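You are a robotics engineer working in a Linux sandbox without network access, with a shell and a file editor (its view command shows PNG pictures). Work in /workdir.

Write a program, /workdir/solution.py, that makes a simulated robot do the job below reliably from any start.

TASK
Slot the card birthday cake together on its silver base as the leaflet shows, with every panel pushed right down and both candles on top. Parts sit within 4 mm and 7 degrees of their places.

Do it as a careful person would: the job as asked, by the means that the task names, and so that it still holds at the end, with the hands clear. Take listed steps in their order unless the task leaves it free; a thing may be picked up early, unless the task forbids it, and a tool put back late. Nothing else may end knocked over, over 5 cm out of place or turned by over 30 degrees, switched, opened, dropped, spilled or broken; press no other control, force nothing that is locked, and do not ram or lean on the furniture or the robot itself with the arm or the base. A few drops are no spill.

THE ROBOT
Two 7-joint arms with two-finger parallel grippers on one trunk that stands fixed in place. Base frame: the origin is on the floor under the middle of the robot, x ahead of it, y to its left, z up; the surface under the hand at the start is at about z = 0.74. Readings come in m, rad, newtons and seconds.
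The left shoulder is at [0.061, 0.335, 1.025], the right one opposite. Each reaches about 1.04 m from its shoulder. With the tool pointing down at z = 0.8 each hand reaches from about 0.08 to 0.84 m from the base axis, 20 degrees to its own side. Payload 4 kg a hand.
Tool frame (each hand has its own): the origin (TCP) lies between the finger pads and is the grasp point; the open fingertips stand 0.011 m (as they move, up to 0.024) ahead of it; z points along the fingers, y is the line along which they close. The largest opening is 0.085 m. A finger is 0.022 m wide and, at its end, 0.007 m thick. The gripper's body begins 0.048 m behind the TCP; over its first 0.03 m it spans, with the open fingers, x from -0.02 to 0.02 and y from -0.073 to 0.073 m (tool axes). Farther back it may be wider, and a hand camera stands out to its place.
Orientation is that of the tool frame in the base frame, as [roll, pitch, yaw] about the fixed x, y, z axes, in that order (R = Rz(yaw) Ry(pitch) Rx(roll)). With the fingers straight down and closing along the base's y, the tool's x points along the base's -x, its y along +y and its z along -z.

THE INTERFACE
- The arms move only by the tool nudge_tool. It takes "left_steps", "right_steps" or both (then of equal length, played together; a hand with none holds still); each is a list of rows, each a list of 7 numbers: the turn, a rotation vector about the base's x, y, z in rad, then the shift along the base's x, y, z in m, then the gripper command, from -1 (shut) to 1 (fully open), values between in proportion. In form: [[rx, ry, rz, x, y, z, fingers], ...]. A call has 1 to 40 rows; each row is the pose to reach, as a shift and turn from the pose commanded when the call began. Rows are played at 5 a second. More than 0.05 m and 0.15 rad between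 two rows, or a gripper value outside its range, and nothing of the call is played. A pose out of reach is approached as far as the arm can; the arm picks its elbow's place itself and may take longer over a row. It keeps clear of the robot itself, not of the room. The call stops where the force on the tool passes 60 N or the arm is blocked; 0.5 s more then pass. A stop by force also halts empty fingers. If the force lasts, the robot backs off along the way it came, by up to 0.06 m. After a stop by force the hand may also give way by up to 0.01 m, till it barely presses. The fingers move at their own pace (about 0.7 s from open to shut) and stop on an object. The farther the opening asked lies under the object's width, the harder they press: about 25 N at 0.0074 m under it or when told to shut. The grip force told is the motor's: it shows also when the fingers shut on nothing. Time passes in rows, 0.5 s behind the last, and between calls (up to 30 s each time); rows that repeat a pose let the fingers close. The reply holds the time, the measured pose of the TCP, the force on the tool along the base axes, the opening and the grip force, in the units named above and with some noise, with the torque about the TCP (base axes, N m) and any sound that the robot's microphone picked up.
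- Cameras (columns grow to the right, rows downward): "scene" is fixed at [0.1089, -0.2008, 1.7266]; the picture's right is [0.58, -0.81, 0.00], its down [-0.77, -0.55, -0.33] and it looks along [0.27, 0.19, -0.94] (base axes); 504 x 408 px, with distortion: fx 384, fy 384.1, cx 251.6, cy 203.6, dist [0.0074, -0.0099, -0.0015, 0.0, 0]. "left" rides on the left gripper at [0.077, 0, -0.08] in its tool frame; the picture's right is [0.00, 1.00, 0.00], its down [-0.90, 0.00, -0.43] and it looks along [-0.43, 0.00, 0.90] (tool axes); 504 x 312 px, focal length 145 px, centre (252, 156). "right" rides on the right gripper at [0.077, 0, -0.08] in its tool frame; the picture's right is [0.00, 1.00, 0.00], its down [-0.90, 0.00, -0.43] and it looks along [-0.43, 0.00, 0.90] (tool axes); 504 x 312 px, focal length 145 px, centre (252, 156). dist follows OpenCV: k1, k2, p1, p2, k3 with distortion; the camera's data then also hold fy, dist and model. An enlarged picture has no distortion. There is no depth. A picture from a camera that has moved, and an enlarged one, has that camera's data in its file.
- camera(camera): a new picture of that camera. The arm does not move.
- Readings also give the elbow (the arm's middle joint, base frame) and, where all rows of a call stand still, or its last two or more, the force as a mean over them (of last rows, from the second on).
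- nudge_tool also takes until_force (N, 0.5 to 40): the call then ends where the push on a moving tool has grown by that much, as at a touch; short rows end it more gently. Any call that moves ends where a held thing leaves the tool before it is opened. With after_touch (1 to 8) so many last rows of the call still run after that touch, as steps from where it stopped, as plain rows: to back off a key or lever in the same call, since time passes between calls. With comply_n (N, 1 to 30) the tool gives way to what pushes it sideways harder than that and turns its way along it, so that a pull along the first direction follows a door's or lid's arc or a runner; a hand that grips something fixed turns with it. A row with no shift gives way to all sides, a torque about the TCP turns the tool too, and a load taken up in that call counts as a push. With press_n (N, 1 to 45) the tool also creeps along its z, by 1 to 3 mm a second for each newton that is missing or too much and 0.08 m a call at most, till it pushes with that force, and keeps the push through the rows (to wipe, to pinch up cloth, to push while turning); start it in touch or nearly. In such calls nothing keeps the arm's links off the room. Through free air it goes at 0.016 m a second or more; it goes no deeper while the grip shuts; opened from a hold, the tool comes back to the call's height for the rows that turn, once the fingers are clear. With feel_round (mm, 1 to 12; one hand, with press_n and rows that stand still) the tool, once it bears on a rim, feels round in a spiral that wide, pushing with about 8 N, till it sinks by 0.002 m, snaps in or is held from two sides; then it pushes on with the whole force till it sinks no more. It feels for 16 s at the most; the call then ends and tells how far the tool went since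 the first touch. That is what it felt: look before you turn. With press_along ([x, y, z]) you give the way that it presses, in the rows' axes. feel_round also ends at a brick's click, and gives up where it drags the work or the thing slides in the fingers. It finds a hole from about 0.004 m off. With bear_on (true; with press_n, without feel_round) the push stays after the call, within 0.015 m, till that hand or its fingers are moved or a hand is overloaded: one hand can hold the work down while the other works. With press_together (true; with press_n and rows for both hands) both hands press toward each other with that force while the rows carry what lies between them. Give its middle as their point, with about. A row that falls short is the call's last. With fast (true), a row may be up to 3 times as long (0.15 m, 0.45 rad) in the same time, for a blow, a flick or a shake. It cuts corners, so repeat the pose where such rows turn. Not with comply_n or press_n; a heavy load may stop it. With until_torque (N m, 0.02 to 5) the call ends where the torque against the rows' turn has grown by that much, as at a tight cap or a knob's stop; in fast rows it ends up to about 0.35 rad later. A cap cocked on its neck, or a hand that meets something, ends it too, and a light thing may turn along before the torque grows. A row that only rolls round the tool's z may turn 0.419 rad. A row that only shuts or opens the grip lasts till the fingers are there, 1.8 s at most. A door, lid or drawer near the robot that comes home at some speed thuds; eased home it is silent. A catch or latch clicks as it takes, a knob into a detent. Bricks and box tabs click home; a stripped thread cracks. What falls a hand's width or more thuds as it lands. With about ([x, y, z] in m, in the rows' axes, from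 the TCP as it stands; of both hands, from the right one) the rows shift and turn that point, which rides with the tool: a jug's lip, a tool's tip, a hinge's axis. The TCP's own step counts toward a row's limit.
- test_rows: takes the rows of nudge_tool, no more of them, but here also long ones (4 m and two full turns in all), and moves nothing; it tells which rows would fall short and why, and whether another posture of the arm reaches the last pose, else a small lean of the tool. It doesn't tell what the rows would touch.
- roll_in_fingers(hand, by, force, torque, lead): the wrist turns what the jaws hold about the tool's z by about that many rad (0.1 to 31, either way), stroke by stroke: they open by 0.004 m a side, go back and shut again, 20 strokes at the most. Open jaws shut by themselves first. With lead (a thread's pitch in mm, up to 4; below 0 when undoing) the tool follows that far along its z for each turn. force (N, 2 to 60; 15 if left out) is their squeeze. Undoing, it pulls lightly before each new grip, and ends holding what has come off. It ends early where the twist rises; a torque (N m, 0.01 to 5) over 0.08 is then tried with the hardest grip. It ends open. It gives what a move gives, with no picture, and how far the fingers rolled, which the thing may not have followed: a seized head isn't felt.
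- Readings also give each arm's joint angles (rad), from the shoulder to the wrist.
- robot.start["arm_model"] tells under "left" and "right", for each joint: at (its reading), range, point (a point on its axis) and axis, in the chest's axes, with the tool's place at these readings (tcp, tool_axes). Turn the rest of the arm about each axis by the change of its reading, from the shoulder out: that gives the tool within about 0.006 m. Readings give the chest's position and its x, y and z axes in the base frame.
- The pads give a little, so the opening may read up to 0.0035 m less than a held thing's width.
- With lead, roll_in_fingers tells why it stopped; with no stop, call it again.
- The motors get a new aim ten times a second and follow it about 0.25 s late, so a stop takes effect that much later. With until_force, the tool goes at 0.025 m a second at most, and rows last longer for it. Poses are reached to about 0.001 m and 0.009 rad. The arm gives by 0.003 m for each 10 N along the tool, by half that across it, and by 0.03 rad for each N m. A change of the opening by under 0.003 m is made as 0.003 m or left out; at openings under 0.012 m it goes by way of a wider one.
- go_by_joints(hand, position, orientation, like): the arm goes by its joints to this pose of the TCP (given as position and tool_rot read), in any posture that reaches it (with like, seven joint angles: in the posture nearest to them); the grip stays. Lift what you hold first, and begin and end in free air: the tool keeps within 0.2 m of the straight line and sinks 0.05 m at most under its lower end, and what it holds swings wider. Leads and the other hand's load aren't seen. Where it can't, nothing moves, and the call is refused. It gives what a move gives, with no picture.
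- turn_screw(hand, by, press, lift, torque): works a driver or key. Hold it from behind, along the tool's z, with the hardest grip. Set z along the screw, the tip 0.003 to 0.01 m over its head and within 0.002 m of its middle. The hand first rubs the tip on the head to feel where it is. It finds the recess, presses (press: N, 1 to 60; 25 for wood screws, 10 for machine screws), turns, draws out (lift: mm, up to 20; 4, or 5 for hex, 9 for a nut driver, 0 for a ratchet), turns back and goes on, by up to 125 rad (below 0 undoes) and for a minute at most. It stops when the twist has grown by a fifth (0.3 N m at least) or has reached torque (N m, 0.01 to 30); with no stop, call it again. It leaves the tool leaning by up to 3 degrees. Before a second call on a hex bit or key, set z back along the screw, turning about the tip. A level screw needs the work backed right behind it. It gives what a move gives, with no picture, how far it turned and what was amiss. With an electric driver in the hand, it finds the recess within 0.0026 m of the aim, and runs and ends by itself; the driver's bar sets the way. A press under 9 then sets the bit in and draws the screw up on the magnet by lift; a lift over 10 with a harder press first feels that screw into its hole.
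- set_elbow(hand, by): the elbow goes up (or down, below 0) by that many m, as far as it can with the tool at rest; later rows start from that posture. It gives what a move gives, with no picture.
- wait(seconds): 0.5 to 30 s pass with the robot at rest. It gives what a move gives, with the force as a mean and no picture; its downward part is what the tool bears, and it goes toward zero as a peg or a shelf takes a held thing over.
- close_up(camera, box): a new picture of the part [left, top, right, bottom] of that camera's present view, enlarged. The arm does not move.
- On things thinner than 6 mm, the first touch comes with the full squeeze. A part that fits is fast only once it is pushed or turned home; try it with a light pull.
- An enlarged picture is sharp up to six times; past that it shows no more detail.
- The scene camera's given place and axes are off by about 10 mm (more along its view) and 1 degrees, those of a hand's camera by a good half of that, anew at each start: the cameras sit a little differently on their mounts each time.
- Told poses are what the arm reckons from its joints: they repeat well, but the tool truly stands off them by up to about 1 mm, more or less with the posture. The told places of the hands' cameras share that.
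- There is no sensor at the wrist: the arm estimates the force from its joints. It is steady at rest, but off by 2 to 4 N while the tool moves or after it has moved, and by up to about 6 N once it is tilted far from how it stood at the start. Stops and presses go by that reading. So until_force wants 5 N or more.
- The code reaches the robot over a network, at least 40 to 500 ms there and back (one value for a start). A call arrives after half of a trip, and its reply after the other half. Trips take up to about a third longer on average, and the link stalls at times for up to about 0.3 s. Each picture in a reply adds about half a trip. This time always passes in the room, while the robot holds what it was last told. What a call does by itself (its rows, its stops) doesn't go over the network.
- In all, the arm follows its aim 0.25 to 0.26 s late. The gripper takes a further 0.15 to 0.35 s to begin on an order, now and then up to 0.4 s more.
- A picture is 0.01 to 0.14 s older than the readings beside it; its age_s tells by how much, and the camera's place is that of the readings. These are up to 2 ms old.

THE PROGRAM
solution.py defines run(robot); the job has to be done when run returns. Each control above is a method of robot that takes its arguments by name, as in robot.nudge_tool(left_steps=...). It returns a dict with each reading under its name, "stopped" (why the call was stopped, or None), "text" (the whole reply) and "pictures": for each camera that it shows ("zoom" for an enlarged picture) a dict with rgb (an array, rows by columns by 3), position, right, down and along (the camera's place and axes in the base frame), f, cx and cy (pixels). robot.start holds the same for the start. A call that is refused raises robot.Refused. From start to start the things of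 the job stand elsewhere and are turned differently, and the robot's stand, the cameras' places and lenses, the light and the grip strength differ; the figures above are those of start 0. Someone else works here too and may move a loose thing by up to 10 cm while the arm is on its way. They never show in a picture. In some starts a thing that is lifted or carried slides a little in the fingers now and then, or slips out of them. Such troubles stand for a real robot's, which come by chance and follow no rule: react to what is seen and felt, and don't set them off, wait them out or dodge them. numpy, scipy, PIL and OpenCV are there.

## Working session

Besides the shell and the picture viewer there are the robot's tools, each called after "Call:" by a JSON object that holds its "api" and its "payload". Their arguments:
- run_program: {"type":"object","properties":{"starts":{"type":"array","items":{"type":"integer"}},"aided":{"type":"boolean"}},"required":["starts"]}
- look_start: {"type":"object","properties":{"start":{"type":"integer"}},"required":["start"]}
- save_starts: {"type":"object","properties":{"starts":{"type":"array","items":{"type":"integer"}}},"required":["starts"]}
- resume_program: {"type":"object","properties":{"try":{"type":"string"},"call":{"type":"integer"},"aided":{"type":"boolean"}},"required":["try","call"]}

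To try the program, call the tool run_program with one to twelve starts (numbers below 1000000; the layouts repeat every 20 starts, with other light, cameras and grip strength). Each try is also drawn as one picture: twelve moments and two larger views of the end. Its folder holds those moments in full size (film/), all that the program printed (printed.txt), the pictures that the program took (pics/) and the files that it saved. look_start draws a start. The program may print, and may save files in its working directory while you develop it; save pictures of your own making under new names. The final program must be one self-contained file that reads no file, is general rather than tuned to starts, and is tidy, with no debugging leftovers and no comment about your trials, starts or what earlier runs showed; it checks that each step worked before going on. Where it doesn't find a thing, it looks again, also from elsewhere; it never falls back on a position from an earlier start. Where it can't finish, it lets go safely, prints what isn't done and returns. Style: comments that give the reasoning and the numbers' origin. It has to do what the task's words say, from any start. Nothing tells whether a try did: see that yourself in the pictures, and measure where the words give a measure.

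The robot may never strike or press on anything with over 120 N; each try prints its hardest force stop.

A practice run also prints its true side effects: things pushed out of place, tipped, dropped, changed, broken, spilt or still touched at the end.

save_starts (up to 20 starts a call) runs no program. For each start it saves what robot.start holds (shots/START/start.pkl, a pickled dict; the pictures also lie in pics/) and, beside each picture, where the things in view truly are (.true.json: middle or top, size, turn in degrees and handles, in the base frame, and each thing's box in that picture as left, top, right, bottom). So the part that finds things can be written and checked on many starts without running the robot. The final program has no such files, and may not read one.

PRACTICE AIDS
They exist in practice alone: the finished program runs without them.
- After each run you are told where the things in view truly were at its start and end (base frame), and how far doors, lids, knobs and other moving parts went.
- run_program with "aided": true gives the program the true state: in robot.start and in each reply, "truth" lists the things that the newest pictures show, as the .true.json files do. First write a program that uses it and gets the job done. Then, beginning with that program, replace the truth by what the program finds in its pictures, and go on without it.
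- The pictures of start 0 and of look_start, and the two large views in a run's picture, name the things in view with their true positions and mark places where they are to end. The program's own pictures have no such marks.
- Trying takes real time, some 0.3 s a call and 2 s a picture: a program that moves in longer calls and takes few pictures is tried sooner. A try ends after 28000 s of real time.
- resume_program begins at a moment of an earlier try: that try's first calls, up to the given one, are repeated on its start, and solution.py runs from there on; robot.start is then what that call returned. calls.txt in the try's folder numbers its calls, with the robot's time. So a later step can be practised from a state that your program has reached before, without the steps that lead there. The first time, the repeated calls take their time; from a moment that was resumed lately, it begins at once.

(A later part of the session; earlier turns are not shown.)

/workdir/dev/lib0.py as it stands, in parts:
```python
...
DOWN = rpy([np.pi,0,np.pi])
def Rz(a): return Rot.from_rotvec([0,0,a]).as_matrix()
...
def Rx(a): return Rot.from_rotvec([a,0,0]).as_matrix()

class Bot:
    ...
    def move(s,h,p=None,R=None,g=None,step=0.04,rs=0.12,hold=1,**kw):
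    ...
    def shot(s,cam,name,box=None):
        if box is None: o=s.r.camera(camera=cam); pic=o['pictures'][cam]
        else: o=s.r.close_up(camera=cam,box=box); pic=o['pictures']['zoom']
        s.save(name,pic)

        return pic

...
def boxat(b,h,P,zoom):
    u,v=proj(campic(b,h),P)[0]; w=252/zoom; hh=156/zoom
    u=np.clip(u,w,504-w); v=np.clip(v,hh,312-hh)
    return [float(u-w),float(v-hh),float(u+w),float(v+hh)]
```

View /workdir/view/a.png

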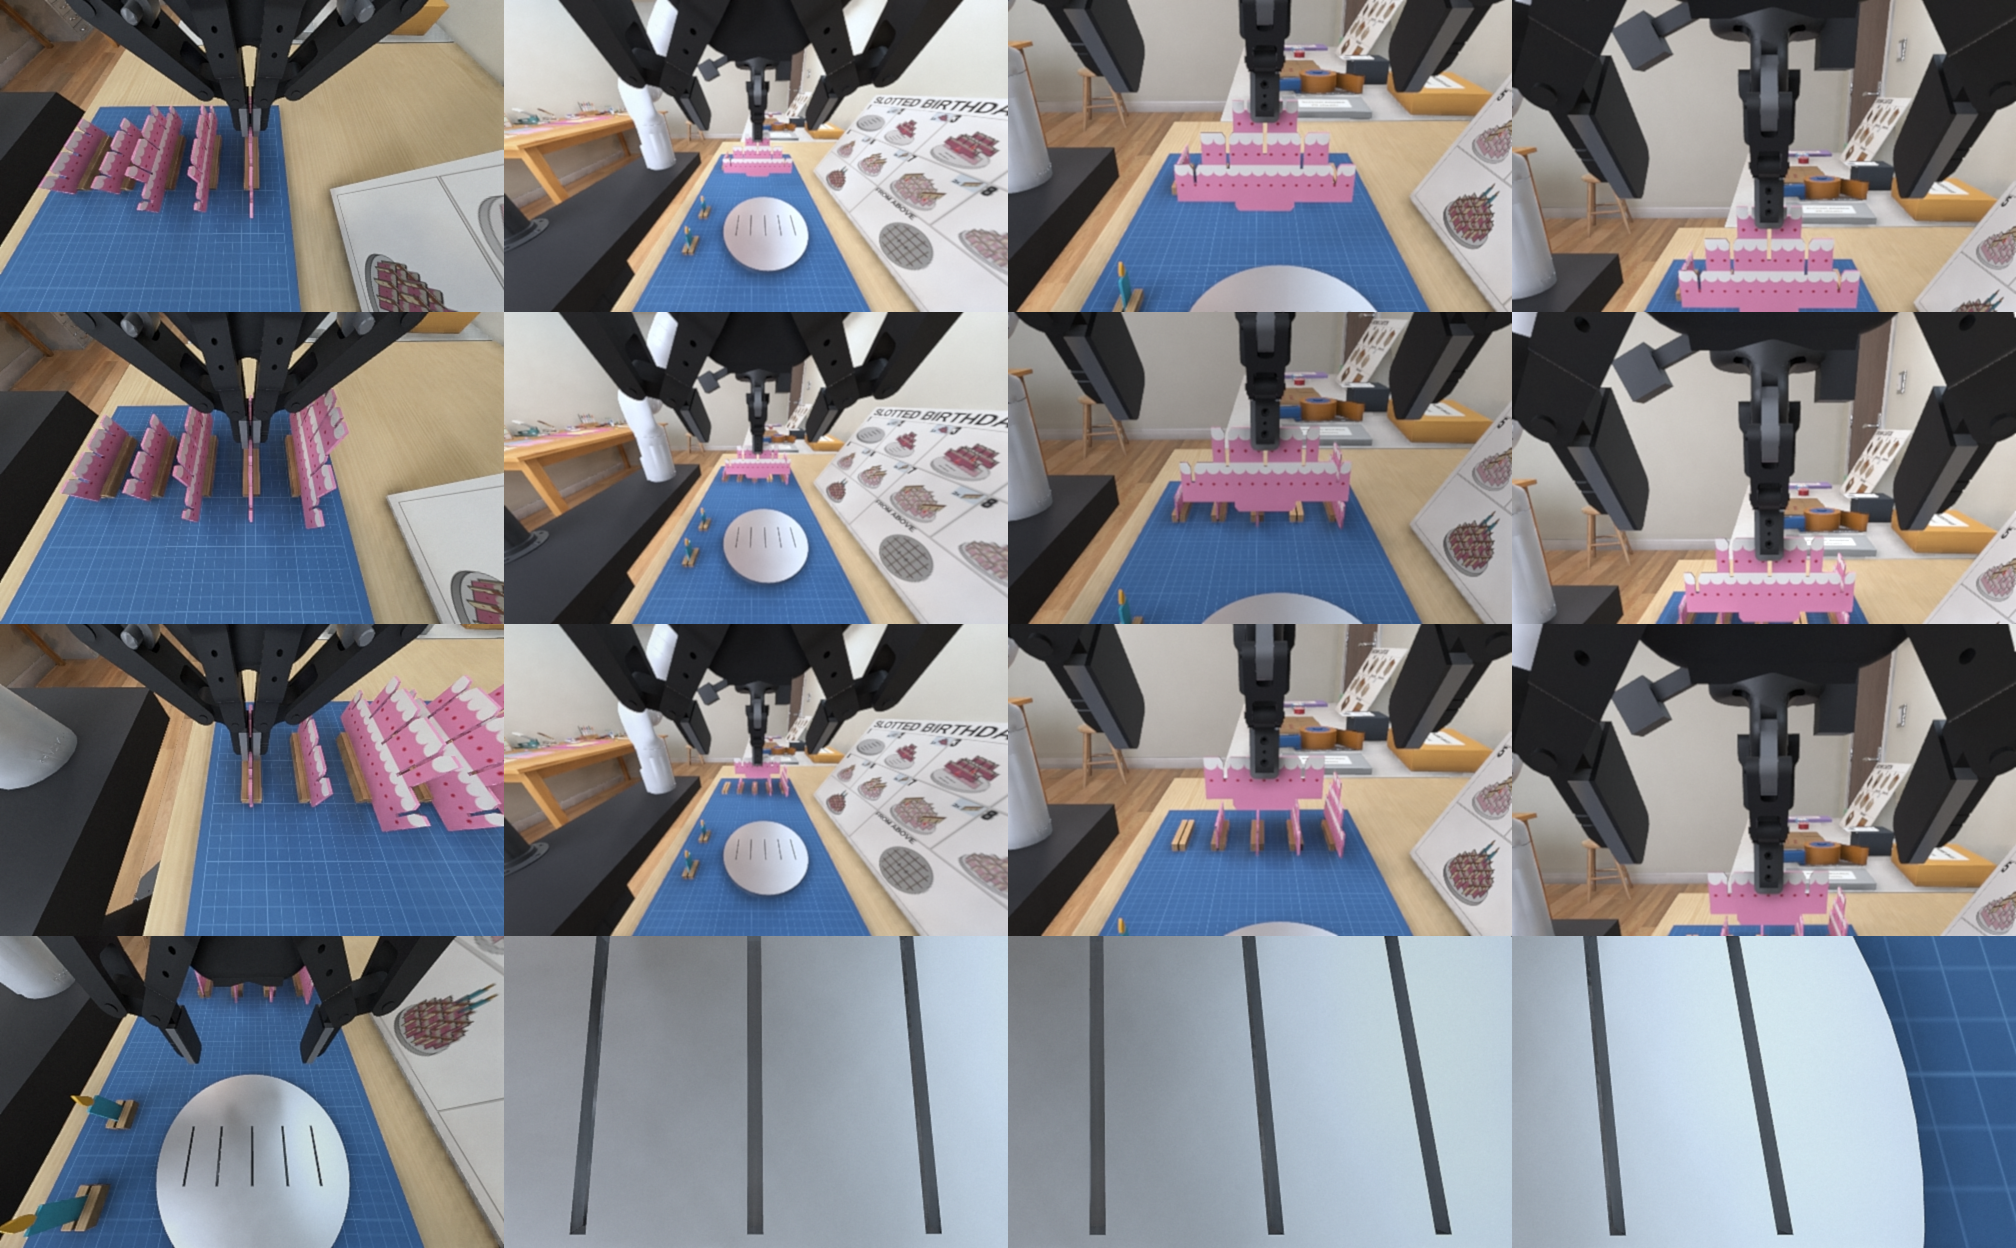

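```bash
cd /workdir; cat > dev/e4.py <<'EOF'
def gw(w): return 2*w/0.085-1
def run(robot):
    b=Bot(robot)
    RL=Rz(np.pi/2)@DOWN; RR=Rz(-np.pi/2)@DOWN
    def observer(o):
        s=1 if o=='right' else -1
        p=[0.45,-0.3*s,1.1]
        b.move(o,p,Rz(-s*np.pi/2)@DOWN)
        b.move(o,p,Rz(-s*np.pi*0.99)@DOWN)
        b.move(o,p,Rz(-s*np.pi*1.5)@DOWN)
        b.move(o,[0.45,0.015-0.07*s,0.99],Rx(s*0.9)@Rz(-s*np.pi*1.5)@DOWN)
    def unobs(o):
        s=1 if o=='right' else -1
        p=[0.45,-0.3*s,1.1]
        b.move(o,p,Rz(-s*np.pi*1.5)@DOWN)
        b.move(o,p,Rz(-s*np.pi*0.99)@DOWN)
        b.move(o,p,Rz(-s*np.pi/2)@DOWN)
    def look(x,y,top,H,L,name,h='left',o='right',depth=0.012,edge=False):
        R=RL if h=='left' else RR
        b.move(h,[x,y,0.95],R,gw(0.025))
        zg=top-depth+0.024
        b.move(h,[x,y,zg],step=0.025)
        r=b.move(h,g=-1,hold=4); print('grip',r[h+'_width'],r[h+'_grasp_force'])
        b.move(h,b.p[h]+[0,0,0.02],step=0.004)
        b.move(h,[x,y,0.97])
        s=1 if h=='left' else -1
        b.move(h,[0.45,0.015+s*0.03,0.93+H/2],DOWN)
        c=b.p[h]+[0,0,-0.024+depth-H/2]
        b.shot(o,name+'_0',boxat(b,o,c,3))
        if L>0.1:
            b.shot(o,name+'_1',boxat(b,o,c+[0.033,0,-H/4],6))
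            if H>0.08: b.shot(o,name+'_2',boxat(b,o,c+[0.02,0,H/4],6))
        else: b.shot(o,name+'_1',boxat(b,o,c,6))
        pickle.dump({k:v for k,v in b.last.items() if k!='pictures'},open(name+'_st.pkl','wb'))
        if edge:
            b.move(h,[0.45,0.015+s*0.07,0.93+H/2],Rz(s*np.pi/2)@DOWN if False else Rz(s*np.pi*0.75)@DOWN)
            b.move(h,[0.45,0.015+s*0.07,0.93+H/2],Rz(s*np.pi*1.5)@DOWN)
            c=b.p[h]+[0,0,-0.024+depth-H]
            b.shot(o,name+'_e0',boxat(b,o,c,6))
            b.shot(o,name+'_e1',boxat(b,o,b.p[h]+[0,0,0.02],3))
            pickle.dump({k:v for k,v in b.last.items() if k!='pictures'},open(name+'_est.pkl','wb'))
        b.move(h,[x,y,0.97],R)
        b.move(h,[x,y,zg+0.02])
        b.move(h,[x,y,zg],step=0.003,until_force=8)
        b.move(h,g=gw(0.025),hold=3)
        b.move(h,[x,y,0.95])
    observer('right')
    look(0.5528,0.305,0.847,0.097,.148,'tp')
    look(0.4966,0.305,0.821,0.071,.135,'mp')
    look(0.328,0.305,0.793,0.043,.092,'lp',edge=True)
    unobs('right')
    b.move('left',[0.45,0.3,1.1],g=1)
    observer('left')
    k=dict(h='right',o='left')
    look(0.552,-0.275,0.838,0.088,.148,'tc',**k)
    look(0.496,-0.275,0.812,0.062,.135,'mc',**k)
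    look(0.328,-0.275,0.784,0.034,.092,'lc',**k)
    b.move('left',b.p['left']+[0,0.2,0.05])
    b.move('right',[0.325,-0.025,0.95])
    b.move('right',[0.325,-0.025,0.804+0.024-0.022],step=0.02)
    b.move('right',g=-1,hold=4)
    b.move('right',[0.325,-0.025,0.95])
    b.move('right',[0.45,-0.015,0.96],DOWN)
    b.move('left',b.p['left']-[0,0.2,0.05])
    b.shot('left','ca_1',boxat(b,'left',b.p['right']+[0,0,-0.03],6))
    pickle.dump({k:v for k,v in b.last.items() if k!='pictures'},open('ca_st.pkl','wb'))
EOF
cat dev/lib0.py dev/e4.py > solution.py
```

```text
(no output)
```

Call:
{"api": "run_program", "payload": {"starts": [1], "aided": true}}

```text
start 1: the program ran to its end; ended at 195 s after 104 calls; force stops 0; side effects: none; picture: runs/005_start1/film.png
truly, at the start (base frame, m): low pink card panel middle [0.328, 0.305, 0.771], turned -90.0 degrees; medium pink card panel middle [0.497, 0.305, 0.785], turned -90.0 degrees; tall pink card panel middle [0.553, 0.305, 0.798], turned -90.0 degrees; medium pink card panel middle [0.441, 0.305, 0.785], turned -90.0 degrees; low pink card panel middle [0.384, 0.305, 0.771], turned -90.0 degrees; low cream card panel middle [0.384, -0.275, 0.767], turned -90.0 degrees; medium cream card panel middle [0.44, -0.275, 0.781], turned -90.0 degrees; tall cream card panel middle [0.552, -0.275, 0.794], turned -90.0 degrees; medium cream card panel middle [0.496, -0.275, 0.781], turned -90.0 degrees; low cream card panel middle [0.328, -0.275, 0.767], turned -90.0 degrees; card candle middle [0.325, 0.055, 0.777], turned -90.0 degrees; card candle middle [0.325, -0.025, 0.777], turned -90.0 degrees; slotted silver base middle [0.465, 0.015, 0.756], turned -90.0 degrees; blue project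 board middle [0.44, 0.015, 0.751], turned -90.0 degrees; birthday cake leaflet middle [0.76, 0.061, 0.873], turned -88.0 degrees
truly, at the end (base frame, m): low pink card panel middle [0.3, 0.305, 0.757], turned -90.0 degrees; medium pink card panel middle [0.496, 0.305, 0.785], turned -90.0 degrees; tall pink card panel middle [0.551, 0.305, 0.798], turned -90.0 degrees; medium pink card panel middle [0.441, 0.305, 0.785], turned -90.0 degrees; low pink card panel middle [0.384, 0.305, 0.771], turned -90.0 degrees; low cream card panel middle [0.384, -0.275, 0.767], turned -90.0 degrees; medium cream card panel middle [0.44, -0.275, 0.781], turned -90.0 degrees; tall cream card panel middle [0.612, -0.3, 0.749], turned -93.0 degrees; medium cream card panel middle [0.5, -0.305, 0.793], turned -101.0 degrees; low cream card panel middle [0.296, -0.342, 0.767], turned -113.0 degrees; card candle middle [0.325, 0.055, 0.777], turned -90.0 degrees; card candle middle [0.325, -0.025, 0.777], turned -90.0 degrees; slotted silver base middle [0.465, 0.015, 0.756], turned -90.0 degrees; blue project board middle [0.44, 0.015, 0.751], turned -90.0 degrees; birthday cake leaflet middle [0.76, 0.061, 0.873], turned -88.0 degrees
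ol changed by as much as was asked; the commanded pose now lies on the row's line, as far along as the tool got
right -> [ 0.496 -0.275  0.824] [0.5006, -0.3054, 0.8362] [3.14, -0.003, 1.384] [1.5, 0.1, 0.0] 0.0024 151.8 []
right -> [ 0.5006 -0.3054  0.8362] [0.5006, -0.3054, 0.8362] [3.14, -0.003, 1.384] [1.5, 0.3, -0.5] 0.0248 153.8 []
right -> [ 0.496 -0.275  0.95 ] [0.4951, -0.2746, 0.9503] [3.138, -0.003, 1.384] [0.6, 1.0, 0.0] 0.0248 155.2 []
right -> [ 0.328 -0.275  0.95 ] [0.3273, -0.2745, 0.9496] [3.138, 0.0, 1.571] [-0.1, 0.8, -0.8] 0.0248 156.9 []
right -> [ 0.328 -0.275  0.796] [0.327, -0.2752, 0.7958] [-3.138, 0.001, 1.569] [0.1, -0.2, 1.2] 0.0248 159.1 []
right -> [ 0.328 -0.275  0.796] [0.3279, -0.2751, 0.796] [-3.141, 0.0, 1.571] [2.9, -0.8, 0.7] 0.0024 161.3 []
grip 0.0024 37.8
right -> [ 0.328 -0.275  0.816] [0.3277, -0.2748, 0.8159] [-3.138, 0.0, 1.569] [0.1, -0.9, -0.5] 0.0024 163.2 []
right -> [ 0.328 -0.275  0.97 ] [0.3273, -0.2755, 0.9697] [-3.138, 0.002, 1.569] [0.9, 0.6, -1.3] 0.0024 164.8 []
right -> [ 0.45  -0.015  0.947] [0.4181, -0.0821, 0.9528] [3.141, 0.002, 2.733] [0.8, -0.3, -0.1] 0.0024 167.6 []
right -> [ 0.328 -0.275  0.97 ] [0.2955, -0.3421, 0.9759] [-3.14, -0.002, 1.164] [2.1, 2.0, -0.3] 0.0024 171.3 []
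right -> [ 0.328 -0.275  0.816] [0.295, -0.3422, 0.822] [-3.14, -0.002, 1.166] [-0.4, 1.3, -0.2] 0.0024 172.9 []
right -> [ 0.328 -0.275  0.796] [0.296, -0.342, 0.8021] [-3.14, -0.002, 1.166] [-0.5, 0.3, 1.1] 0.0024 175.1 []
right -> [ 0.328 -0.275  0.796] [0.2959, -0.3419, 0.8021] [-3.138, -0.002, 1.166] [-0.4, 0.4, 1.2] 0.0248 176.8 []
right -> [ 0.328 -0.275  0.95 ] [0.2958, -0.3421, 0.9563] [-3.14, -0.002, 1.166] [-0.1, -1.2, 0.0] 0.0248 178.4 []
left -> [0.45  0.285 1.04 ] [0.3375, 0.4998, 1.0104] [-3.124, -0.044, -1.667] [-0.2, 0.9, -0.2] 0.0851 180.3 []
right -> [ 0.325 -0.025  0.95 ] [0.2924, -0.092, 0.9555] [-3.14, 0.004, 1.164] [-0.7, -1.2, 0.0] 0.0248 182.7 []
right -> [ 0.325 -0.025  0.806] [0.2922, -0.0919, 0.8117] [-3.138, 0.004, 1.164] [0.7, -0.2, -0.8] 0.0248 185.3 []
right -> [ 0.325 -0.025  0.806] [0.2921, -0.092, 0.8117] [-3.14, 0.004, 1.164] [1.0, -0.2, -0.6] 0.0 187.4 []
right -> [ 0.325 -0.025  0.95 ] [0.2926, -0.0922, 0.9563] [-3.14, 0.002, 1.164] [0.7, 0.7, -0.9] 0.0 189.0 []
right -> [ 0.45  -0.015  0.96 ] [0.4181, -0.082, 0.9654] [-3.141, -0.002, 2.737] [-0.1, -0.5, -0.2] 0.0 192.6 []
left -> [0.45  0.085 0.99 ] [0.3379, 0.3012, 0.9607] [-3.126, -0.04, -1.669] [-0.5, 1.2, -0.4] 0.0851 194.5 []
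```

```bash
cd /workdir/runs/005_start1; sed -n 1,75p printed.txt | cut -c1-130 | awk 'NR<16 || NR>34'; python3 -c "
import pickle
print(pickle.load(open('tc_st.pkl','rb'))['text'])"; python3 -c "
import cv2,numpy as np
r=lambda n: cv2.rotate(cv2.imread(n+'.png'),cv2.ROTATE_180)
m=np.vstack([np.hstack([r(n) for n in row]) for row in [['tp_0','tp_1','tp_2'],['mp_0','mp_1','lp_1'],['lp_0','lp_e0','lp_e1']]])
cv2.imwrite('../../view/a.png',cv2.resize(m,None,fx=1.3,fy=1.3,interpolation=cv2.INTER_CUBIC))
"
```

```text
right -> [ 0.45 -0.3   1.1 ] [0.4504, -0.3001, 1.1003] [-3.14, 0.002, 1.571] [1.6, -0.5, 1.8] 0.0851 3.6 []
right -> [ 0.45 -0.3   1.1 ] [0.4499, -0.3005, 1.1] [3.141, 0.0, 0.03] [0.1, -0.5, -0.7] 0.0851 7.1 []
right -> [ 0.45 -0.3   1.1 ] [0.4503, -0.3002, 1.1003] [3.14, -0.002, -1.571] [2.0, 0.8, -0.3] 0.0851 10.7 []
right -> [ 0.45  -0.055  0.99 ] [0.45, -0.0557, 0.99] [3.134, 0.896, -1.576] [1.5, -1.8, -0.4] 0.0851 13.0 []
left -> [0.5528 0.305  0.95  ] [0.553, 0.3046, 0.9498] [3.14, 0.0, -1.574] [-0.8, -0.3, 0.9] 0.0253 16.6 []
left -> [0.5528 0.305  0.859 ] [0.5525, 0.3044, 0.8593] [3.14, 0.0, -1.576] [-1.9, 1.5, 0.9] 0.0253 18.1 []
left -> [0.5528 0.305  0.859 ] [0.5526, 0.3045, 0.8593] [3.14, 0.0, -1.576] [-1.9, 1.4, 0.9] 0.0024 20.3 []
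grip 0.0024 37.2
left -> [0.5528 0.305  0.879 ] [0.5529, 0.3048, 0.8792] [3.14, 0.0, -1.576] [0.6, -0.6, -0.4] 0.0024 22.2 []
left -> [0.5528 0.305  0.97  ] [0.5525, 0.3047, 0.9706] [3.14, 0.0, -1.576] [0.8, 0.3, -1.1] 0.0024 23.6 []
left -> [0.45   0.045  0.9785] [0.4501, 0.0449, 0.978] [3.141, 0.0, -3.138] [-0.7, 0.0, -0.7] 0.0024 27.2 []
left -> [0.5528 0.305  0.97  ] [0.553, 0.3053, 0.9698] [-3.138, 0.003, -1.57] [-0.6, -0.9, -0.3] 0.0024 31.1 []
left -> [0.5528 0.305  0.879 ] [0.5527, 0.3046, 0.8792] [3.142, -0.002, -1.573] [-0.7, 0.7, -0.3] 0.0024 32.5 []
left -> [0.5528 0.305  0.859 ] [0.5525, 0.3048, 0.8593] [3.14, -0.002, -1.573] [-1.3, 0.3, -0.4] 0.0024 34.7 []
left -> [0.5528 0.305  0.859 ] [0.5525, 0.3049, 0.8594] [3.14, -0.002, -1.573] [-1.4, 0.2, -0.2] 0.0248 36.6 []
left -> [0.45   0.045  0.9515] [0.4501, 0.0449, 0.9513] [3.138, 0.0, 3.141] [-0.4, 1.1, 0.1] 0.0024 73.7 []
left -> [0.45   0.085  0.9515] [0.4501, 0.0855, 0.9514] [-3.14, 0.0, -0.789] [1.0, -0.3, -0.2] 0.0024 78.7 []
left -> [0.45   0.085  0.9515] [0.4503, 0.0849, 0.9514] [-3.141, 0.002, 1.571] [-0.7, 0.4, 0.3] 0.0024 83.4 []
left -> [0.328 0.305 0.97 ] [0.3313, 0.299, 0.9693] [3.138, -0.002, -1.675] [-0.9, -1.1, -0.9] 0.0024 89.7 []
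left -> [0.328 0.305 0.825] [0.3309, 0.2994, 0.8234] [-3.14, -0.003, -1.676] [0.1, 0.1, -0.2] 0.0024 91.3 []
STOP stopped in row 4 (left hand): the force on the tool changed by as much as was asked; the commanded pose now lies on the row's
left -> [0.328 0.305 0.805] [0.3313, 0.299, 0.8172] [-3.14, -0.003, -1.676] [0.6, 0.5, -0.2] 0.0024 92.7 []
left -> [0.3313 0.299  0.8172] [0.3314, 0.299, 0.8172] [-3.14, -0.003, -1.676] [0.8, 0.6, -0.9] 0.0248 94.7 []
left -> [0.328 0.305 0.95 ] [0.3276, 0.305, 0.9499] [-3.14, -0.003, -1.676] [0.6, 0.5, -1.3] 0.0248 96.3 []
right -> [ 0.45 -0.3   1.1 ] [0.45, -0.3011, 1.1005] [3.14, -0.002, -1.574] [-1.6, 0.8, 0.3] 0.0851 98.7 []
right -> [ 0.45 -0.3   1.1 ] [0.4501, -0.3006, 1.1] [-3.141, -0.005, 0.031] [1.4, 0.7, 1.1] 0.0851 102.2 []
right -> [ 0.45 -0.3   1.1 ] [0.4504, -0.3005, 1.0999] [-3.142, -0.002, 1.569] [-0.9, 0.7, -1.1] 0.0851 105.6 []
left -> [0.45 0.3  1.1 ] [0.3406, 0.3053, 0.9666] [-3.138, -0.005, -1.676] [0.4, 0.0, -0.6] 0.0851 107.3 []
left -> [0.45 0.3  1.1 ] [0.3406, 0.3053, 0.9666] [-3.138, -0.005, -1.676] [0.4, 0.0, -0.6] 0.0851 108.1 []
left -> [0.45 0.3  1.1 ] [0.3399, 0.3062, 0.9656] [-3.138, -0.005, -1.667] [-0.8, 0.8, -0.5] 0.0851 108.9 []
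left -> [0.45 0.3  1.1 ] [0.3393, 0.3071, 0.9655] [-3.138, -0.005, -1.667] [0.1, 0.7, -0.9] 0.0851 109.7 []
left -> [0.45  0.085 0.99 ] [0.3376, 0.2991, 0.9604] [-3.126, -0.042, -1.669] [-0.3, 1.0, 0.3] 0.0851 110.4 []
right -> [ 0.552 -0.275  0.95 ] [0.5521, -0.2756, 0.95] [3.141, -0.005, 1.566] [0.4, 1.1, 2.1] 0.0243 112.2 []
right -> [ 0.552 -0.275  0.85 ] [0.5522, -0.2752, 0.8502] [3.141, -0.005, 1.567] [0.4, -0.9, 1.8] 0.0243 113.7 []
right -> [ 0.552 -0.275  0.85 ] [0.5523, -0.2753, 0.8504] [3.14, -0.005, 1.567] [0.3, -1.0, 1.8] 0.0024 115.9 []
grip 0.0024 37.6
right -> [ 0.552 -0.275  0.87 ] [0.5517, -0.2757, 0.8704] [3.14, -0.005, 1.566] [0.9, -0.5, 0.1] 0.0024 117.9 []
right -> [ 0.552 -0.275  0.97 ] [0.5522, -0.2756, 0.9704] [3.14, -0.005, 1.566] [-0.2, -1.9, -0.3] 0.0024 119.2 []
right -> [ 0.45  -0.015  0.974] [0.458, -0.0363, 0.9739] [3.138, -0.002, 3.009] [-0.1, 0.3, 0.2] 0.0024 122.6 []
right -> [ 0.552 -0.275  0.97 ] [0.5608, -0.2971, 0.9698] [3.138, -0.004, 1.445] [1.6, 0.7, -0.3] 0.0024 126.5 []
right -> [ 0.552 -0.275  0.87 ] [0.5599, -0.2963, 0.8696] [3.138, -0.003, 1.447] [1.1, 1.1, 1.2] 0.0024 127.8 []
STOP stopped in row 6 (right hand): the force on the tool changed by as much as was asked; the commanded pose now lies on the row'
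right -> [ 0.552 -0.275  0.85 ] [0.5615, -0.2964, 0.8625] [3.138, -0.003, 1.447] [0.5, 1.2, 1.0] 0.0024 129.6 []
right -> [ 0.5615 -0.2964  0.8625] [0.5606, -0.2971, 0.8624] [3.138, -0.005, 1.447] [1.0, 0.6, 0.5] 0.0248 131.3 []
right -> [ 0.552 -0.275  0.95 ] [0.5508, -0.2753, 0.9499] [3.138, -0.005, 1.447] [-0.9, 1.2, -0.4] 0.0248 132.7 []
right -> [ 0.496 -0.275  0.95 ] [0.4945, -0.2754, 0.9496] [3.141, -0.002, 1.564] [0.1, -0.8, 0.1] 0.0248 133.8 []
right -> [ 0.496 -0.275  0.824] [0.4944, -0.2752, 0.8232] [-3.14, -0.002, 1.564] [1.6, 0.2, -0.5] 0.0248 135.8 []
right -> [ 0.496 -0.275  0.824] [0.4952, -0.2752, 0.8242] [3.137, -0.003, 1.566] [4.6, -0.4, -0.1] 0.0024 138.0 []
grip 0.0024 37.2
right -> [ 0.496 -0.275  0.844] [0.4948, -0.275, 0.8437] [3.141, -0.002, 1.564] [1.2, 0.4, -0.8] 0.0024 139.9 []
right -> [ 0.496 -0.275  0.97 ] [0.4944, -0.2749, 0.9701] [-3.14, -0.002, 1.564] [0.2, 0.2, -1.2] 0.0024 141.5 []
right -> [ 0.45  -0.015  0.961] [0.4543, -0.0455, 0.9615] [-3.14, -0.002, 2.952] [0.2, 0.4, 1.1] 0.0024 144.7 []
right -> [ 0.496 -0.275  0.97 ] [0.4998, -0.3055, 0.9705] [3.138, -0.002, 1.384] [-1.3, -1.4, -0.1] 0.0024 148.5 []
right -> [ 0.496 -0.275  0.844] [0.4995, -0.3056, 0.8444] [3.138, -0.002, 1.384] [1.5, -0.5, 0.3] 0.0024 150.1 []
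STOP stopped in row 6 (right hand): the force on the tool changed by as much as was asked; the commanded pose now lies on the row'
right -> [ 0.496 -0.275  0.824] [0.5006, -0.3054, 0.8362] [3.14, -0.003, 1.384] [1.5, 0.1, 0.0] 0.0024 151.8 []
clock: 122.6
left_position: [0.3376, 0.2994, 0.9604]
left_tool_rot: [-3.126, -0.042, -1.667]
left_ft_force: [0.1, 0.6, -0.5]
left_ft_torque: [-0.08, 0.12, -0.09]
left_width: 0.0851
left_grasp_force: 0.2
left_joint angles: [0.887, 1.285, 2.386, 2.154, -0.829, 2.056, -3.053]
left_elbow: [0.3289, 0.027, 1.1391]
right_position: [0.458, -0.0363, 0.9739]
right_tool_rot: [3.138, -0.002, 3.009]
right_ft_force: [-0.1, 0.3, 0.2]
right_ft_torque: [-0.02, 0.06, 0.03]
right_width: 0.0024
right_grasp_force: 37.6
right_joint angles: [0.166, 0.628, -0.812, 1.417, 0.457, 1.286, 2.002]
right_elbow: [0.3019, -0.2972, 1.368]
right hand out of reach, approached as far as the arm can: row 14 (row 14: the arm would meet the other arm; short by 0.022 m and 0.122 rad)
right joints allow a turn about the tool's z of: [0.698, 0.0]
chest position: [0.0, -0.0001, 1.0248]
chest axes: [[1.0, 0.0, 0.0], [0.0, 1.0, 0.0], [0.0, 0.0, 1.0]]
```

View /workdir/view/a.png

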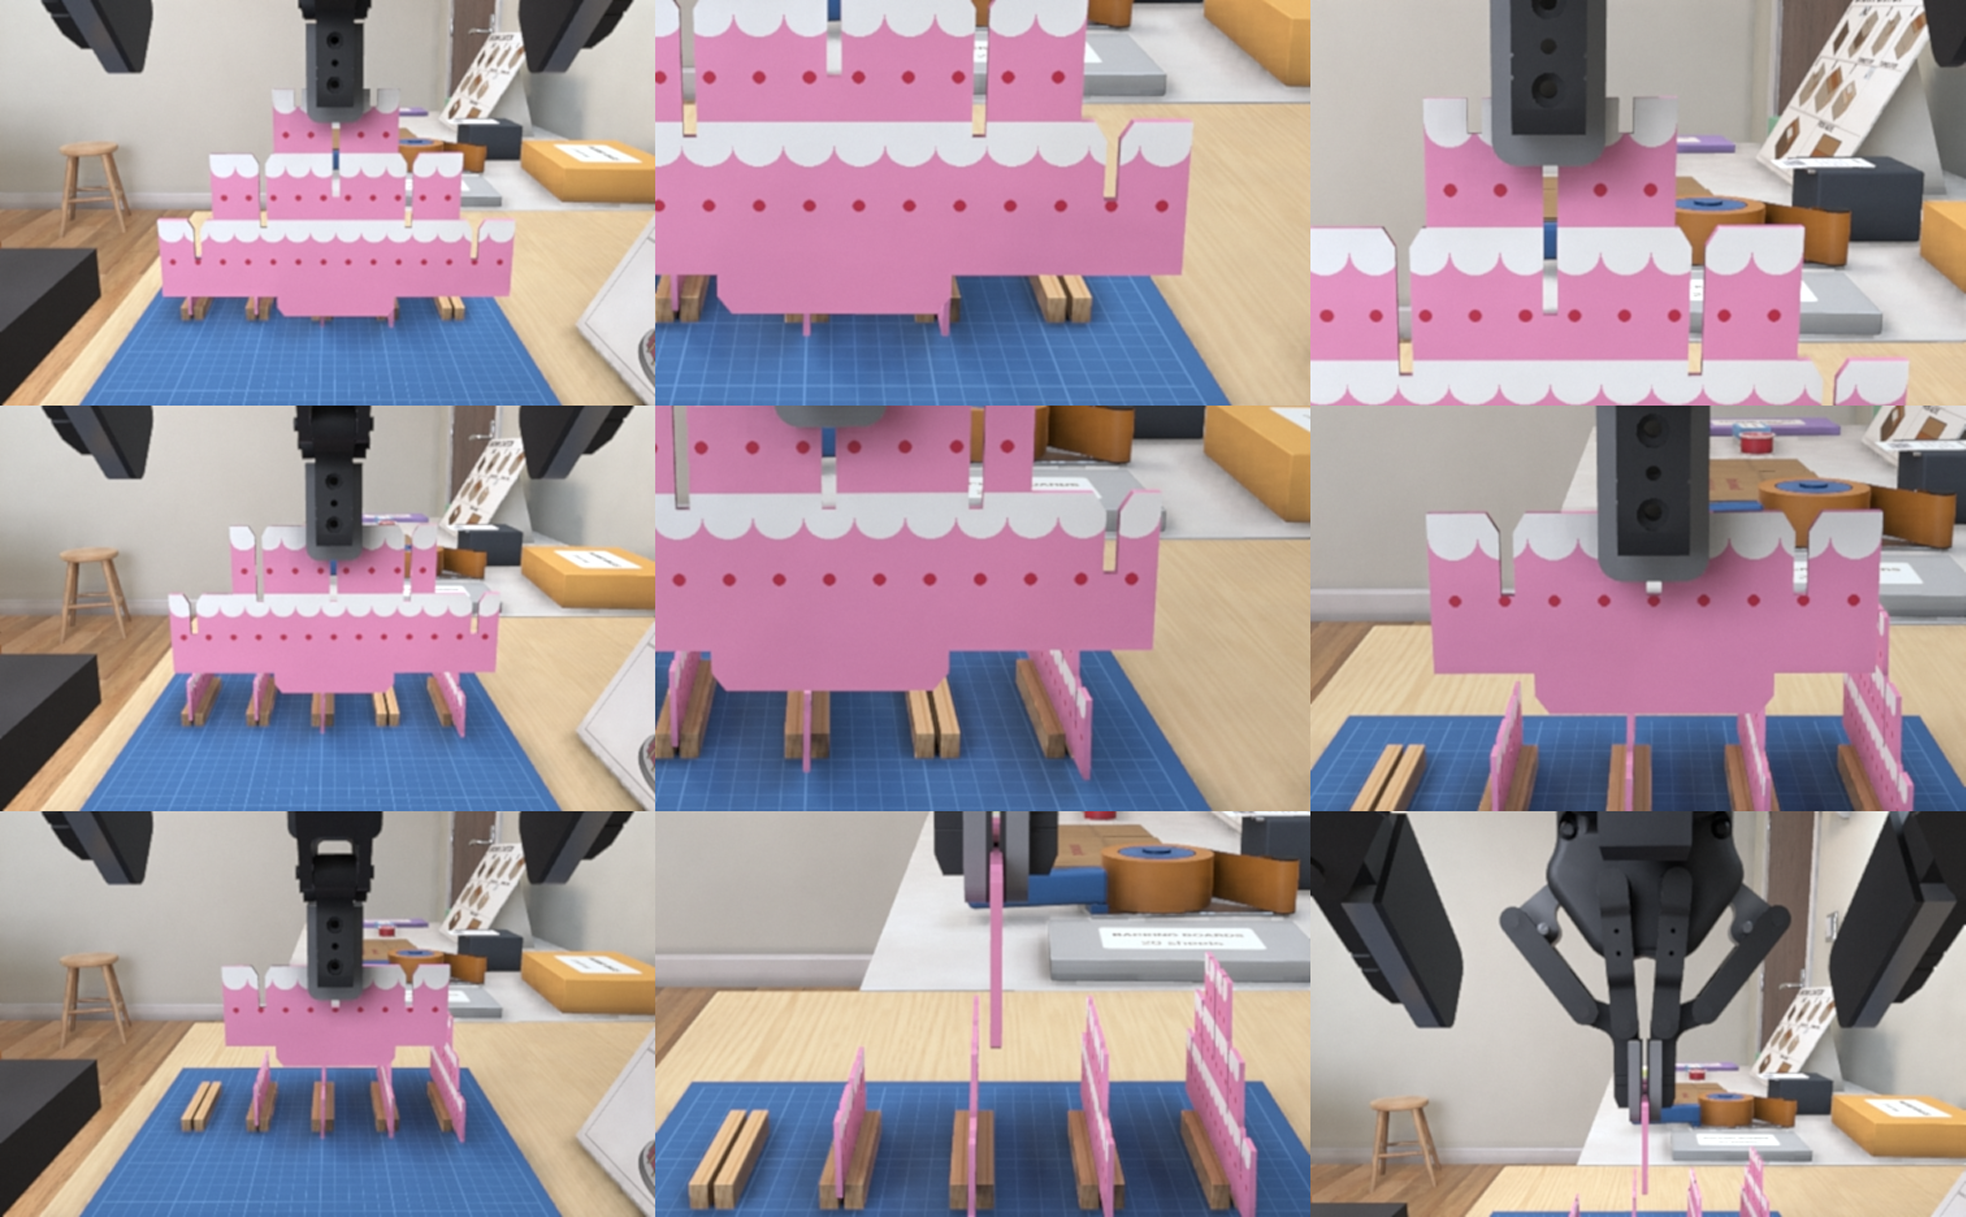

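```bash
cd /workdir; cat > dev/lib0.py <<'EOF'
import numpy as np, cv2, pickle, json
from scipy.spatial.transform import Rotation as Rot

def rpy(r): return Rot.from_euler('xyz', r).as_matrix()
DOWN = rpy([np.pi,0,np.pi])
def Rz(a): return Rot.from_rotvec([0,0,a]).as_matrix()
def Ry(a): return Rot.from_rotvec([0,a,0]).as_matrix()
def Rx(a): return Rot.from_rotvec([a,0,0]).as_matrix()
def gw(w): return 2*w/0.085-1
def ori(yaw,lean=0,roll=0): return Rz(yaw)@Ry(-lean)@Rx(roll)@DOWN
PI=np.pi
class Bot:
    def __init__(s, robot):
        s.r=robot; s.last=robot.start
        s.p={h:np.array(robot.start[h+'_position'],float) for h in('left','right')}
        s.R={h:rpy(robot.start[h+'_tool_rot']) for h in('left','right')}
        s.g={h:(1. if robot.start[h+'_width']>0.08 else -1 if robot.start[h+'_grasp_force']>10 else gw(robot.start[h+'_width'])) for h in ('left','right')}
        s.n=0; s.v=True
    def move(s,h,p=None,R=None,g=None,step=0.04,rs=0.12,hold=1,**kw):
        p=s.p[h] if p is None else np.array(p,float); R=s.R[h] if R is None else R
        g=s.g[h] if g is None else g
        d=p-s.p[h]; w=Rot.from_matrix(R@s.R[h].T).as_rotvec()
        n=int(max(1,np.ceil(np.linalg.norm(d)/step),np.ceil(np.linalg.norm(w)/rs)))
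        rows=[[*(w*k/n),*(d*k/n),g] for k in range(1,n+1)]
        rows+=[rows[-1]]*hold
        rows=[[float(v) for v in r] for r in rows]
        o=s.r.nudge_tool(**{h+'_steps':rows},**kw)
        s.p[h]=p; s.R[h]=R; s.g[h]=g; s.last=o
        short=[l for l in o['text'].split('\n') if 'out of reach' in l]
        if o['stopped'] or short:
            print('STOP',o['stopped'],short); s.p[h]=np.array(o[h+'_position']); s.R[h]=rpy(o[h+'_tool_rot'])
        if s.v: print(h,'->',np.round(p,4),o[h+'_position'],o[h+'_tool_rot'],o[h+'_ft_force'],o[h+'_width'],o['clock'])
        return o
    def state(s): return {k:v for k,v in s.last.items() if k!='pictures'}
    def shot(s,cam,name,box=None):
        if box is None: o=s.r.camera(camera=cam); pic=o['pictures'][cam]
        else: o=s.r.close_up(camera=cam,box=box); pic=o['pictures']['zoom']
        pic=dict(pic); pic['state']={k:v for k,v in o.items() if k!='pictures'}; pic['cam']=cam
        pickle.dump(pic,open(name+'.pkl','wb'))
        cv2.imwrite(name+'.png',pic['rgb'][:,:,::-1])
        return pic

def proj(pic,P):
    d=np.atleast_2d(P)-pic['position']
    z=d@pic['along']
    return np.c_[pic['cx']+pic['f']*(d@pic['right'])/z, pic['cy']+pic['f']*(d@pic['down'])/z]
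def campic(b,h):
    p=np.array(b.last[h+'_position']);R=rpy(b.last[h+'_tool_rot'])
    return dict(position=p+R@[0.077,0,-0.08],right=R@[0,1,0],down=R@[-0.9025,0,-0.4307],along=R@[-0.4307,0,0.9025],f=144.6,cx=252,cy=156)
def boxat(b,h,P,zoom):
    u,v=proj(campic(b,h),P)[0]; w=252/zoom; hh=156/zoom
    u=np.clip(u,w,504-w); v=np.clip(v,hh,312-hh)
    return [float(u-w),float(v-hh),float(u+w),float(v+hh)]
EOF
cat > dev/e5.py <<'EOF'
def run(robot):
    b=Bot(robot)
    RR=ori(-PI/2)
    o='left';h='right'
    p=[0.45,0.3,1.1]
    b.move(o,p,ori(PI/2)); b.move(o,p,ori(PI)); b.move(o,p,ori(1.5*PI))
    b.move(o,[0.45,0.085,0.99],ori(1.5*PI,0.9))
    def look(x,y,top,H,L,name,depth=0.012,back=True):
        b.move(h,[x,y,0.95],RR,gw(0.025))
        zg=top-depth+0.024
        b.move(h,[x,y,zg],step=0.025)
        r=b.move(h,g=-1,hold=4)
        b.move(h,b.p[h]+[0,0,0.02],step=0.004)
        b.move(h,[x,y,0.97])
        b.move(h,[0.45,-0.015,0.93+H/2],DOWN)
        c=b.p[h]+[0,0,-0.024+depth-H/2]
        if L>0.1:
            b.shot(o,name+'_0',boxat(b,o,c,3))
            b.shot(o,name+'_1',boxat(b,o,c+[0.033,0,-H/4],6))
            if H>0.08: b.shot(o,name+'_2',boxat(b,o,c+[0.02,0,H/4],6))
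        else: b.shot(o,name+'_1',boxat(b,o,c,6))
        b.shot(h,name+'_own',[189,90,315,246])
        if not back: return
        b.move(h,[x,y,0.97],RR)
        b.move(h,[x,y,zg+0.02])
        b.move(h,[x,y,zg],step=0.003,until_force=8)
        b.move(h,g=gw(0.025),hold=3)
        b.move(h,[x,y,0.95])
    look(0.552,-0.275,0.838,0.088,.148,'tc')
    look(0.496,-0.275,0.812,0.062,.135,'mc')
    look(0.328,-0.275,0.784,0.034,.092,'lc')
    b.move(o,[0.45,0.25,1.05])
    b.move(h,[0.325,-0.025,0.95])
    b.move(h,[0.325,-0.025,0.804+0.024-0.022],step=0.02)
    b.move(h,g=-1,hold=4)
    b.shot(h,'ca_own0',[189,90,315,246])
    b.move(h,[0.325,-0.025,0.95])
    b.move(h,[0.45,-0.015,0.96],DOWN)
    b.move(o,[0.45,0.085,0.99])
    b.shot(o,'ca_1',boxat(b,o,b.p[h]+[0,0,-0.03],6))
    b.move(o,[0.45,0.25,1.05])
    b.shot(o,'ca_2',boxat(b,o,[0.325,0.055,0.78],6))
    # small moves
    b.move(h,[0.465,0.0,0.87])
    for ax in range(3):
        for d in [1]*6+[-1]*6:
            e=np.zeros(3); e[ax]=d*0.0002
            b.move(h,b.p[h]+e,hold=0)
    for ax in range(3):
        for d in [1]*5+[-1]*5:
            e=np.zeros(3); e[ax]=d*0.002
            b.move(h,R=Rot.from_rotvec(e).as_matrix()@b.R[h],hold=0)
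EOF
cat dev/lib0.py dev/e5.py > solution.py
```

```text
(no output)
```

Call:
{"api": "run_program", "payload": {"starts": [1], "aided": true}}

```text
start 1: the program ran to its end; ended at 155 s after 124 calls; force stops 0; side effects: cake candle1 is still touched; picture: runs/006_start1/film.png
truly, at the start (base frame, m): low pink card panel middle [0.328, 0.305, 0.771], turned -90.0 degrees; medium pink card panel middle [0.497, 0.305, 0.785], turned -90.0 degrees; tall pink card panel middle [0.553, 0.305, 0.798], turned -90.0 degrees; medium pink card panel middle [0.441, 0.305, 0.785], turned -90.0 degrees; low pink card panel middle [0.384, 0.305, 0.771], turned -90.0 degrees; low cream card panel middle [0.384, -0.275, 0.767], turned -90.0 degrees; medium cream card panel middle [0.44, -0.275, 0.781], turned -90.0 degrees; tall cream card panel middle [0.552, -0.275, 0.794], turned -90.0 degrees; medium cream card panel middle [0.496, -0.275, 0.781], turned -90.0 degrees; low cream card panel middle [0.328, -0.275, 0.767], turned -90.0 degrees; card candle middle [0.325, 0.055, 0.777], turned -90.0 degrees; card candle middle [0.325, -0.025, 0.777], turned -90.0 degrees; slotted silver base middle [0.465, 0.015, 0.756], turned -90.0 degrees; blue project board middle [0.44, 0.015, 0.751], turned -90.0 degrees; birthday cake leaflet middle [0.76, 0.061, 0.873], turned -88.0 degrees
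truly, at the end (base frame, m): low pink card panel middle [0.328, 0.305, 0.771], turned -90.0 degrees; medium pink card panel middle [0.497, 0.305, 0.785], turned -90.0 degrees; tall pink card panel middle [0.553, 0.305, 0.798], turned -90.0 degrees; medium pink card panel middle [0.441, 0.305, 0.785], turned -90.0 degrees; low pink card panel middle [0.384, 0.305, 0.771], turned -90.0 degrees; low cream card panel middle [0.384, -0.275, 0.767], turned -90.0 degrees; medium cream card panel middle [0.44, -0.275, 0.781], turned -90.0 degrees; tall cream card panel middle [0.552, -0.275, 0.794], turned -90.0 degrees; medium cream card panel middle [0.496, -0.275, 0.781], turned -90.0 degrees; low cream card panel middle [0.328, -0.275, 0.767], turned -90.0 degrees; card candle middle [0.325, 0.055, 0.777], turned -90.0 degrees; card candle middle [0.464, 0.0, 0.842], turned 0.0 degrees; slotted silver base middle [0.465, 0.015, 0.756], turned -90.0 degrees; blue project board middle [0.44, 0.015, 0.751], turned -90.0 degrees; birthday cake leaflet middle [0.76, 0.061, 0.873], turned -88.0 degrees
4 137.1
right -> [0.465 0.    0.87 ] [0.4652, -0.0005, 0.8702] [3.138, 0.002, 3.136] [0.9, -0.2, 0.1] 0.0024 137.9
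right -> [0.465 0.    0.87 ] [0.4652, -0.0005, 0.8702] [3.138, 0.002, 3.136] [0.8, -0.2, 0.2] 0.0024 138.7
right -> [0.465 0.    0.87 ] [0.4652, -0.0005, 0.8702] [3.138, 0.002, 3.136] [0.9, -0.1, 0.1] 0.0024 139.4
right -> [0.465 0.    0.87 ] [0.4652, -0.0005, 0.8702] [3.138, 0.002, 3.136] [1.0, 0.1, 0.2] 0.0024 140.2
right -> [0.465 0.    0.87 ] [0.4652, -0.0004, 0.8701] [-3.14, -0.005, 3.136] [1.3, -0.1, -0.2] 0.0024 141.0
right -> [0.465 0.    0.87 ] [0.4653, -0.0004, 0.8701] [-3.14, -0.005, 3.136] [1.4, -0.2, -0.2] 0.0024 141.7
right -> [0.465 0.    0.87 ] [0.4653, -0.0004, 0.8702] [-3.14, -0.005, 3.136] [1.2, 0.0, -0.2] 0.0024 142.5
right -> [0.465 0.    0.87 ] [0.4653, -0.0004, 0.8702] [-3.14, -0.005, 3.136] [1.2, -0.1, 0.0] 0.0024 143.3
right -> [0.465 0.    0.87 ] [0.4653, -0.0004, 0.8702] [-3.14, -0.005, 3.136] [1.2, 0.0, 0.0] 0.0024 144.1
right -> [0.465 0.    0.87 ] [0.4653, -0.0004, 0.8702] [-3.14, -0.005, 3.136] [1.2, -0.1, -0.2] 0.0024 144.8
right -> [0.465 0.    0.87 ] [0.4653, -0.0004, 0.8702] [-3.14, -0.005, 3.136] [1.2, -0.1, -0.1] 0.0024 145.6
right -> [0.465 0.    0.87 ] [0.4653, -0.0004, 0.8702] [-3.14, -0.005, 3.136] [1.2, -0.1, -0.1] 0.0024 146.3
right -> [0.465 0.    0.87 ] [0.4653, -0.0004, 0.8702] [-3.14, -0.005, 3.136] [1.1, 0.0, 0.0] 0.0024 147.1
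right -> [0.465 0.    0.87 ] [0.4653, -0.0005, 0.8703] [3.138, 0.002, -3.138] [1.2, -0.2, -0.4] 0.0024 147.9
right -> [0.465 0.    0.87 ] [0.4652, -0.0005, 0.8702] [3.138, 0.002, -3.138] [1.2, -0.1, -0.4] 0.0024 148.6
right -> [0.465 0.    0.87 ] [0.4652, -0.0005, 0.8702] [3.138, 0.002, -3.138] [1.1, -0.1, -0.5] 0.0024 149.4
right -> [0.465 0.    0.87 ] [0.4652, -0.0005, 0.8702] [3.138, 0.002, -3.138] [1.2, -0.1, -0.5] 0.0024 150.2
right -> [0.465 0.    0.87 ] [0.4652, -0.0005, 0.8702] [3.138, 0.002, -3.138] [1.1, -0.2, -0.5] 0.0024 150.9
right -> [0.465 0.    0.87 ] [0.4652, -0.0005, 0.8702] [3.138, 0.002, -3.138] [1.2, -0.1, -0.6] 0.0024 151.7
right -> [0.465 0.    0.87 ] [0.4652, -0.0005, 0.8702] [3.138, 0.002, -3.138] [1.2, -0.2, -0.4] 0.0024 152.5
right -> [0.465 0.    0.87 ] [0.4652, -0.0005, 0.8702] [3.138, 0.002, -3.138] [1.2, -0.2, -0.5] 0.0024 153.2
right -> [0.465 0.    0.87 ] [0.4652, -0.0005, 0.8702] [3.138, 0.002, -3.138] [1.3, -0.2, -0.6] 0.0024 154.0
right -> [0.465 0.    0.87 ] [0.4652, -0.0005, 0.8702] [3.138, 0.002, -3.138] [1.1, -0.2, -0.4] 0.0024 154.8
```

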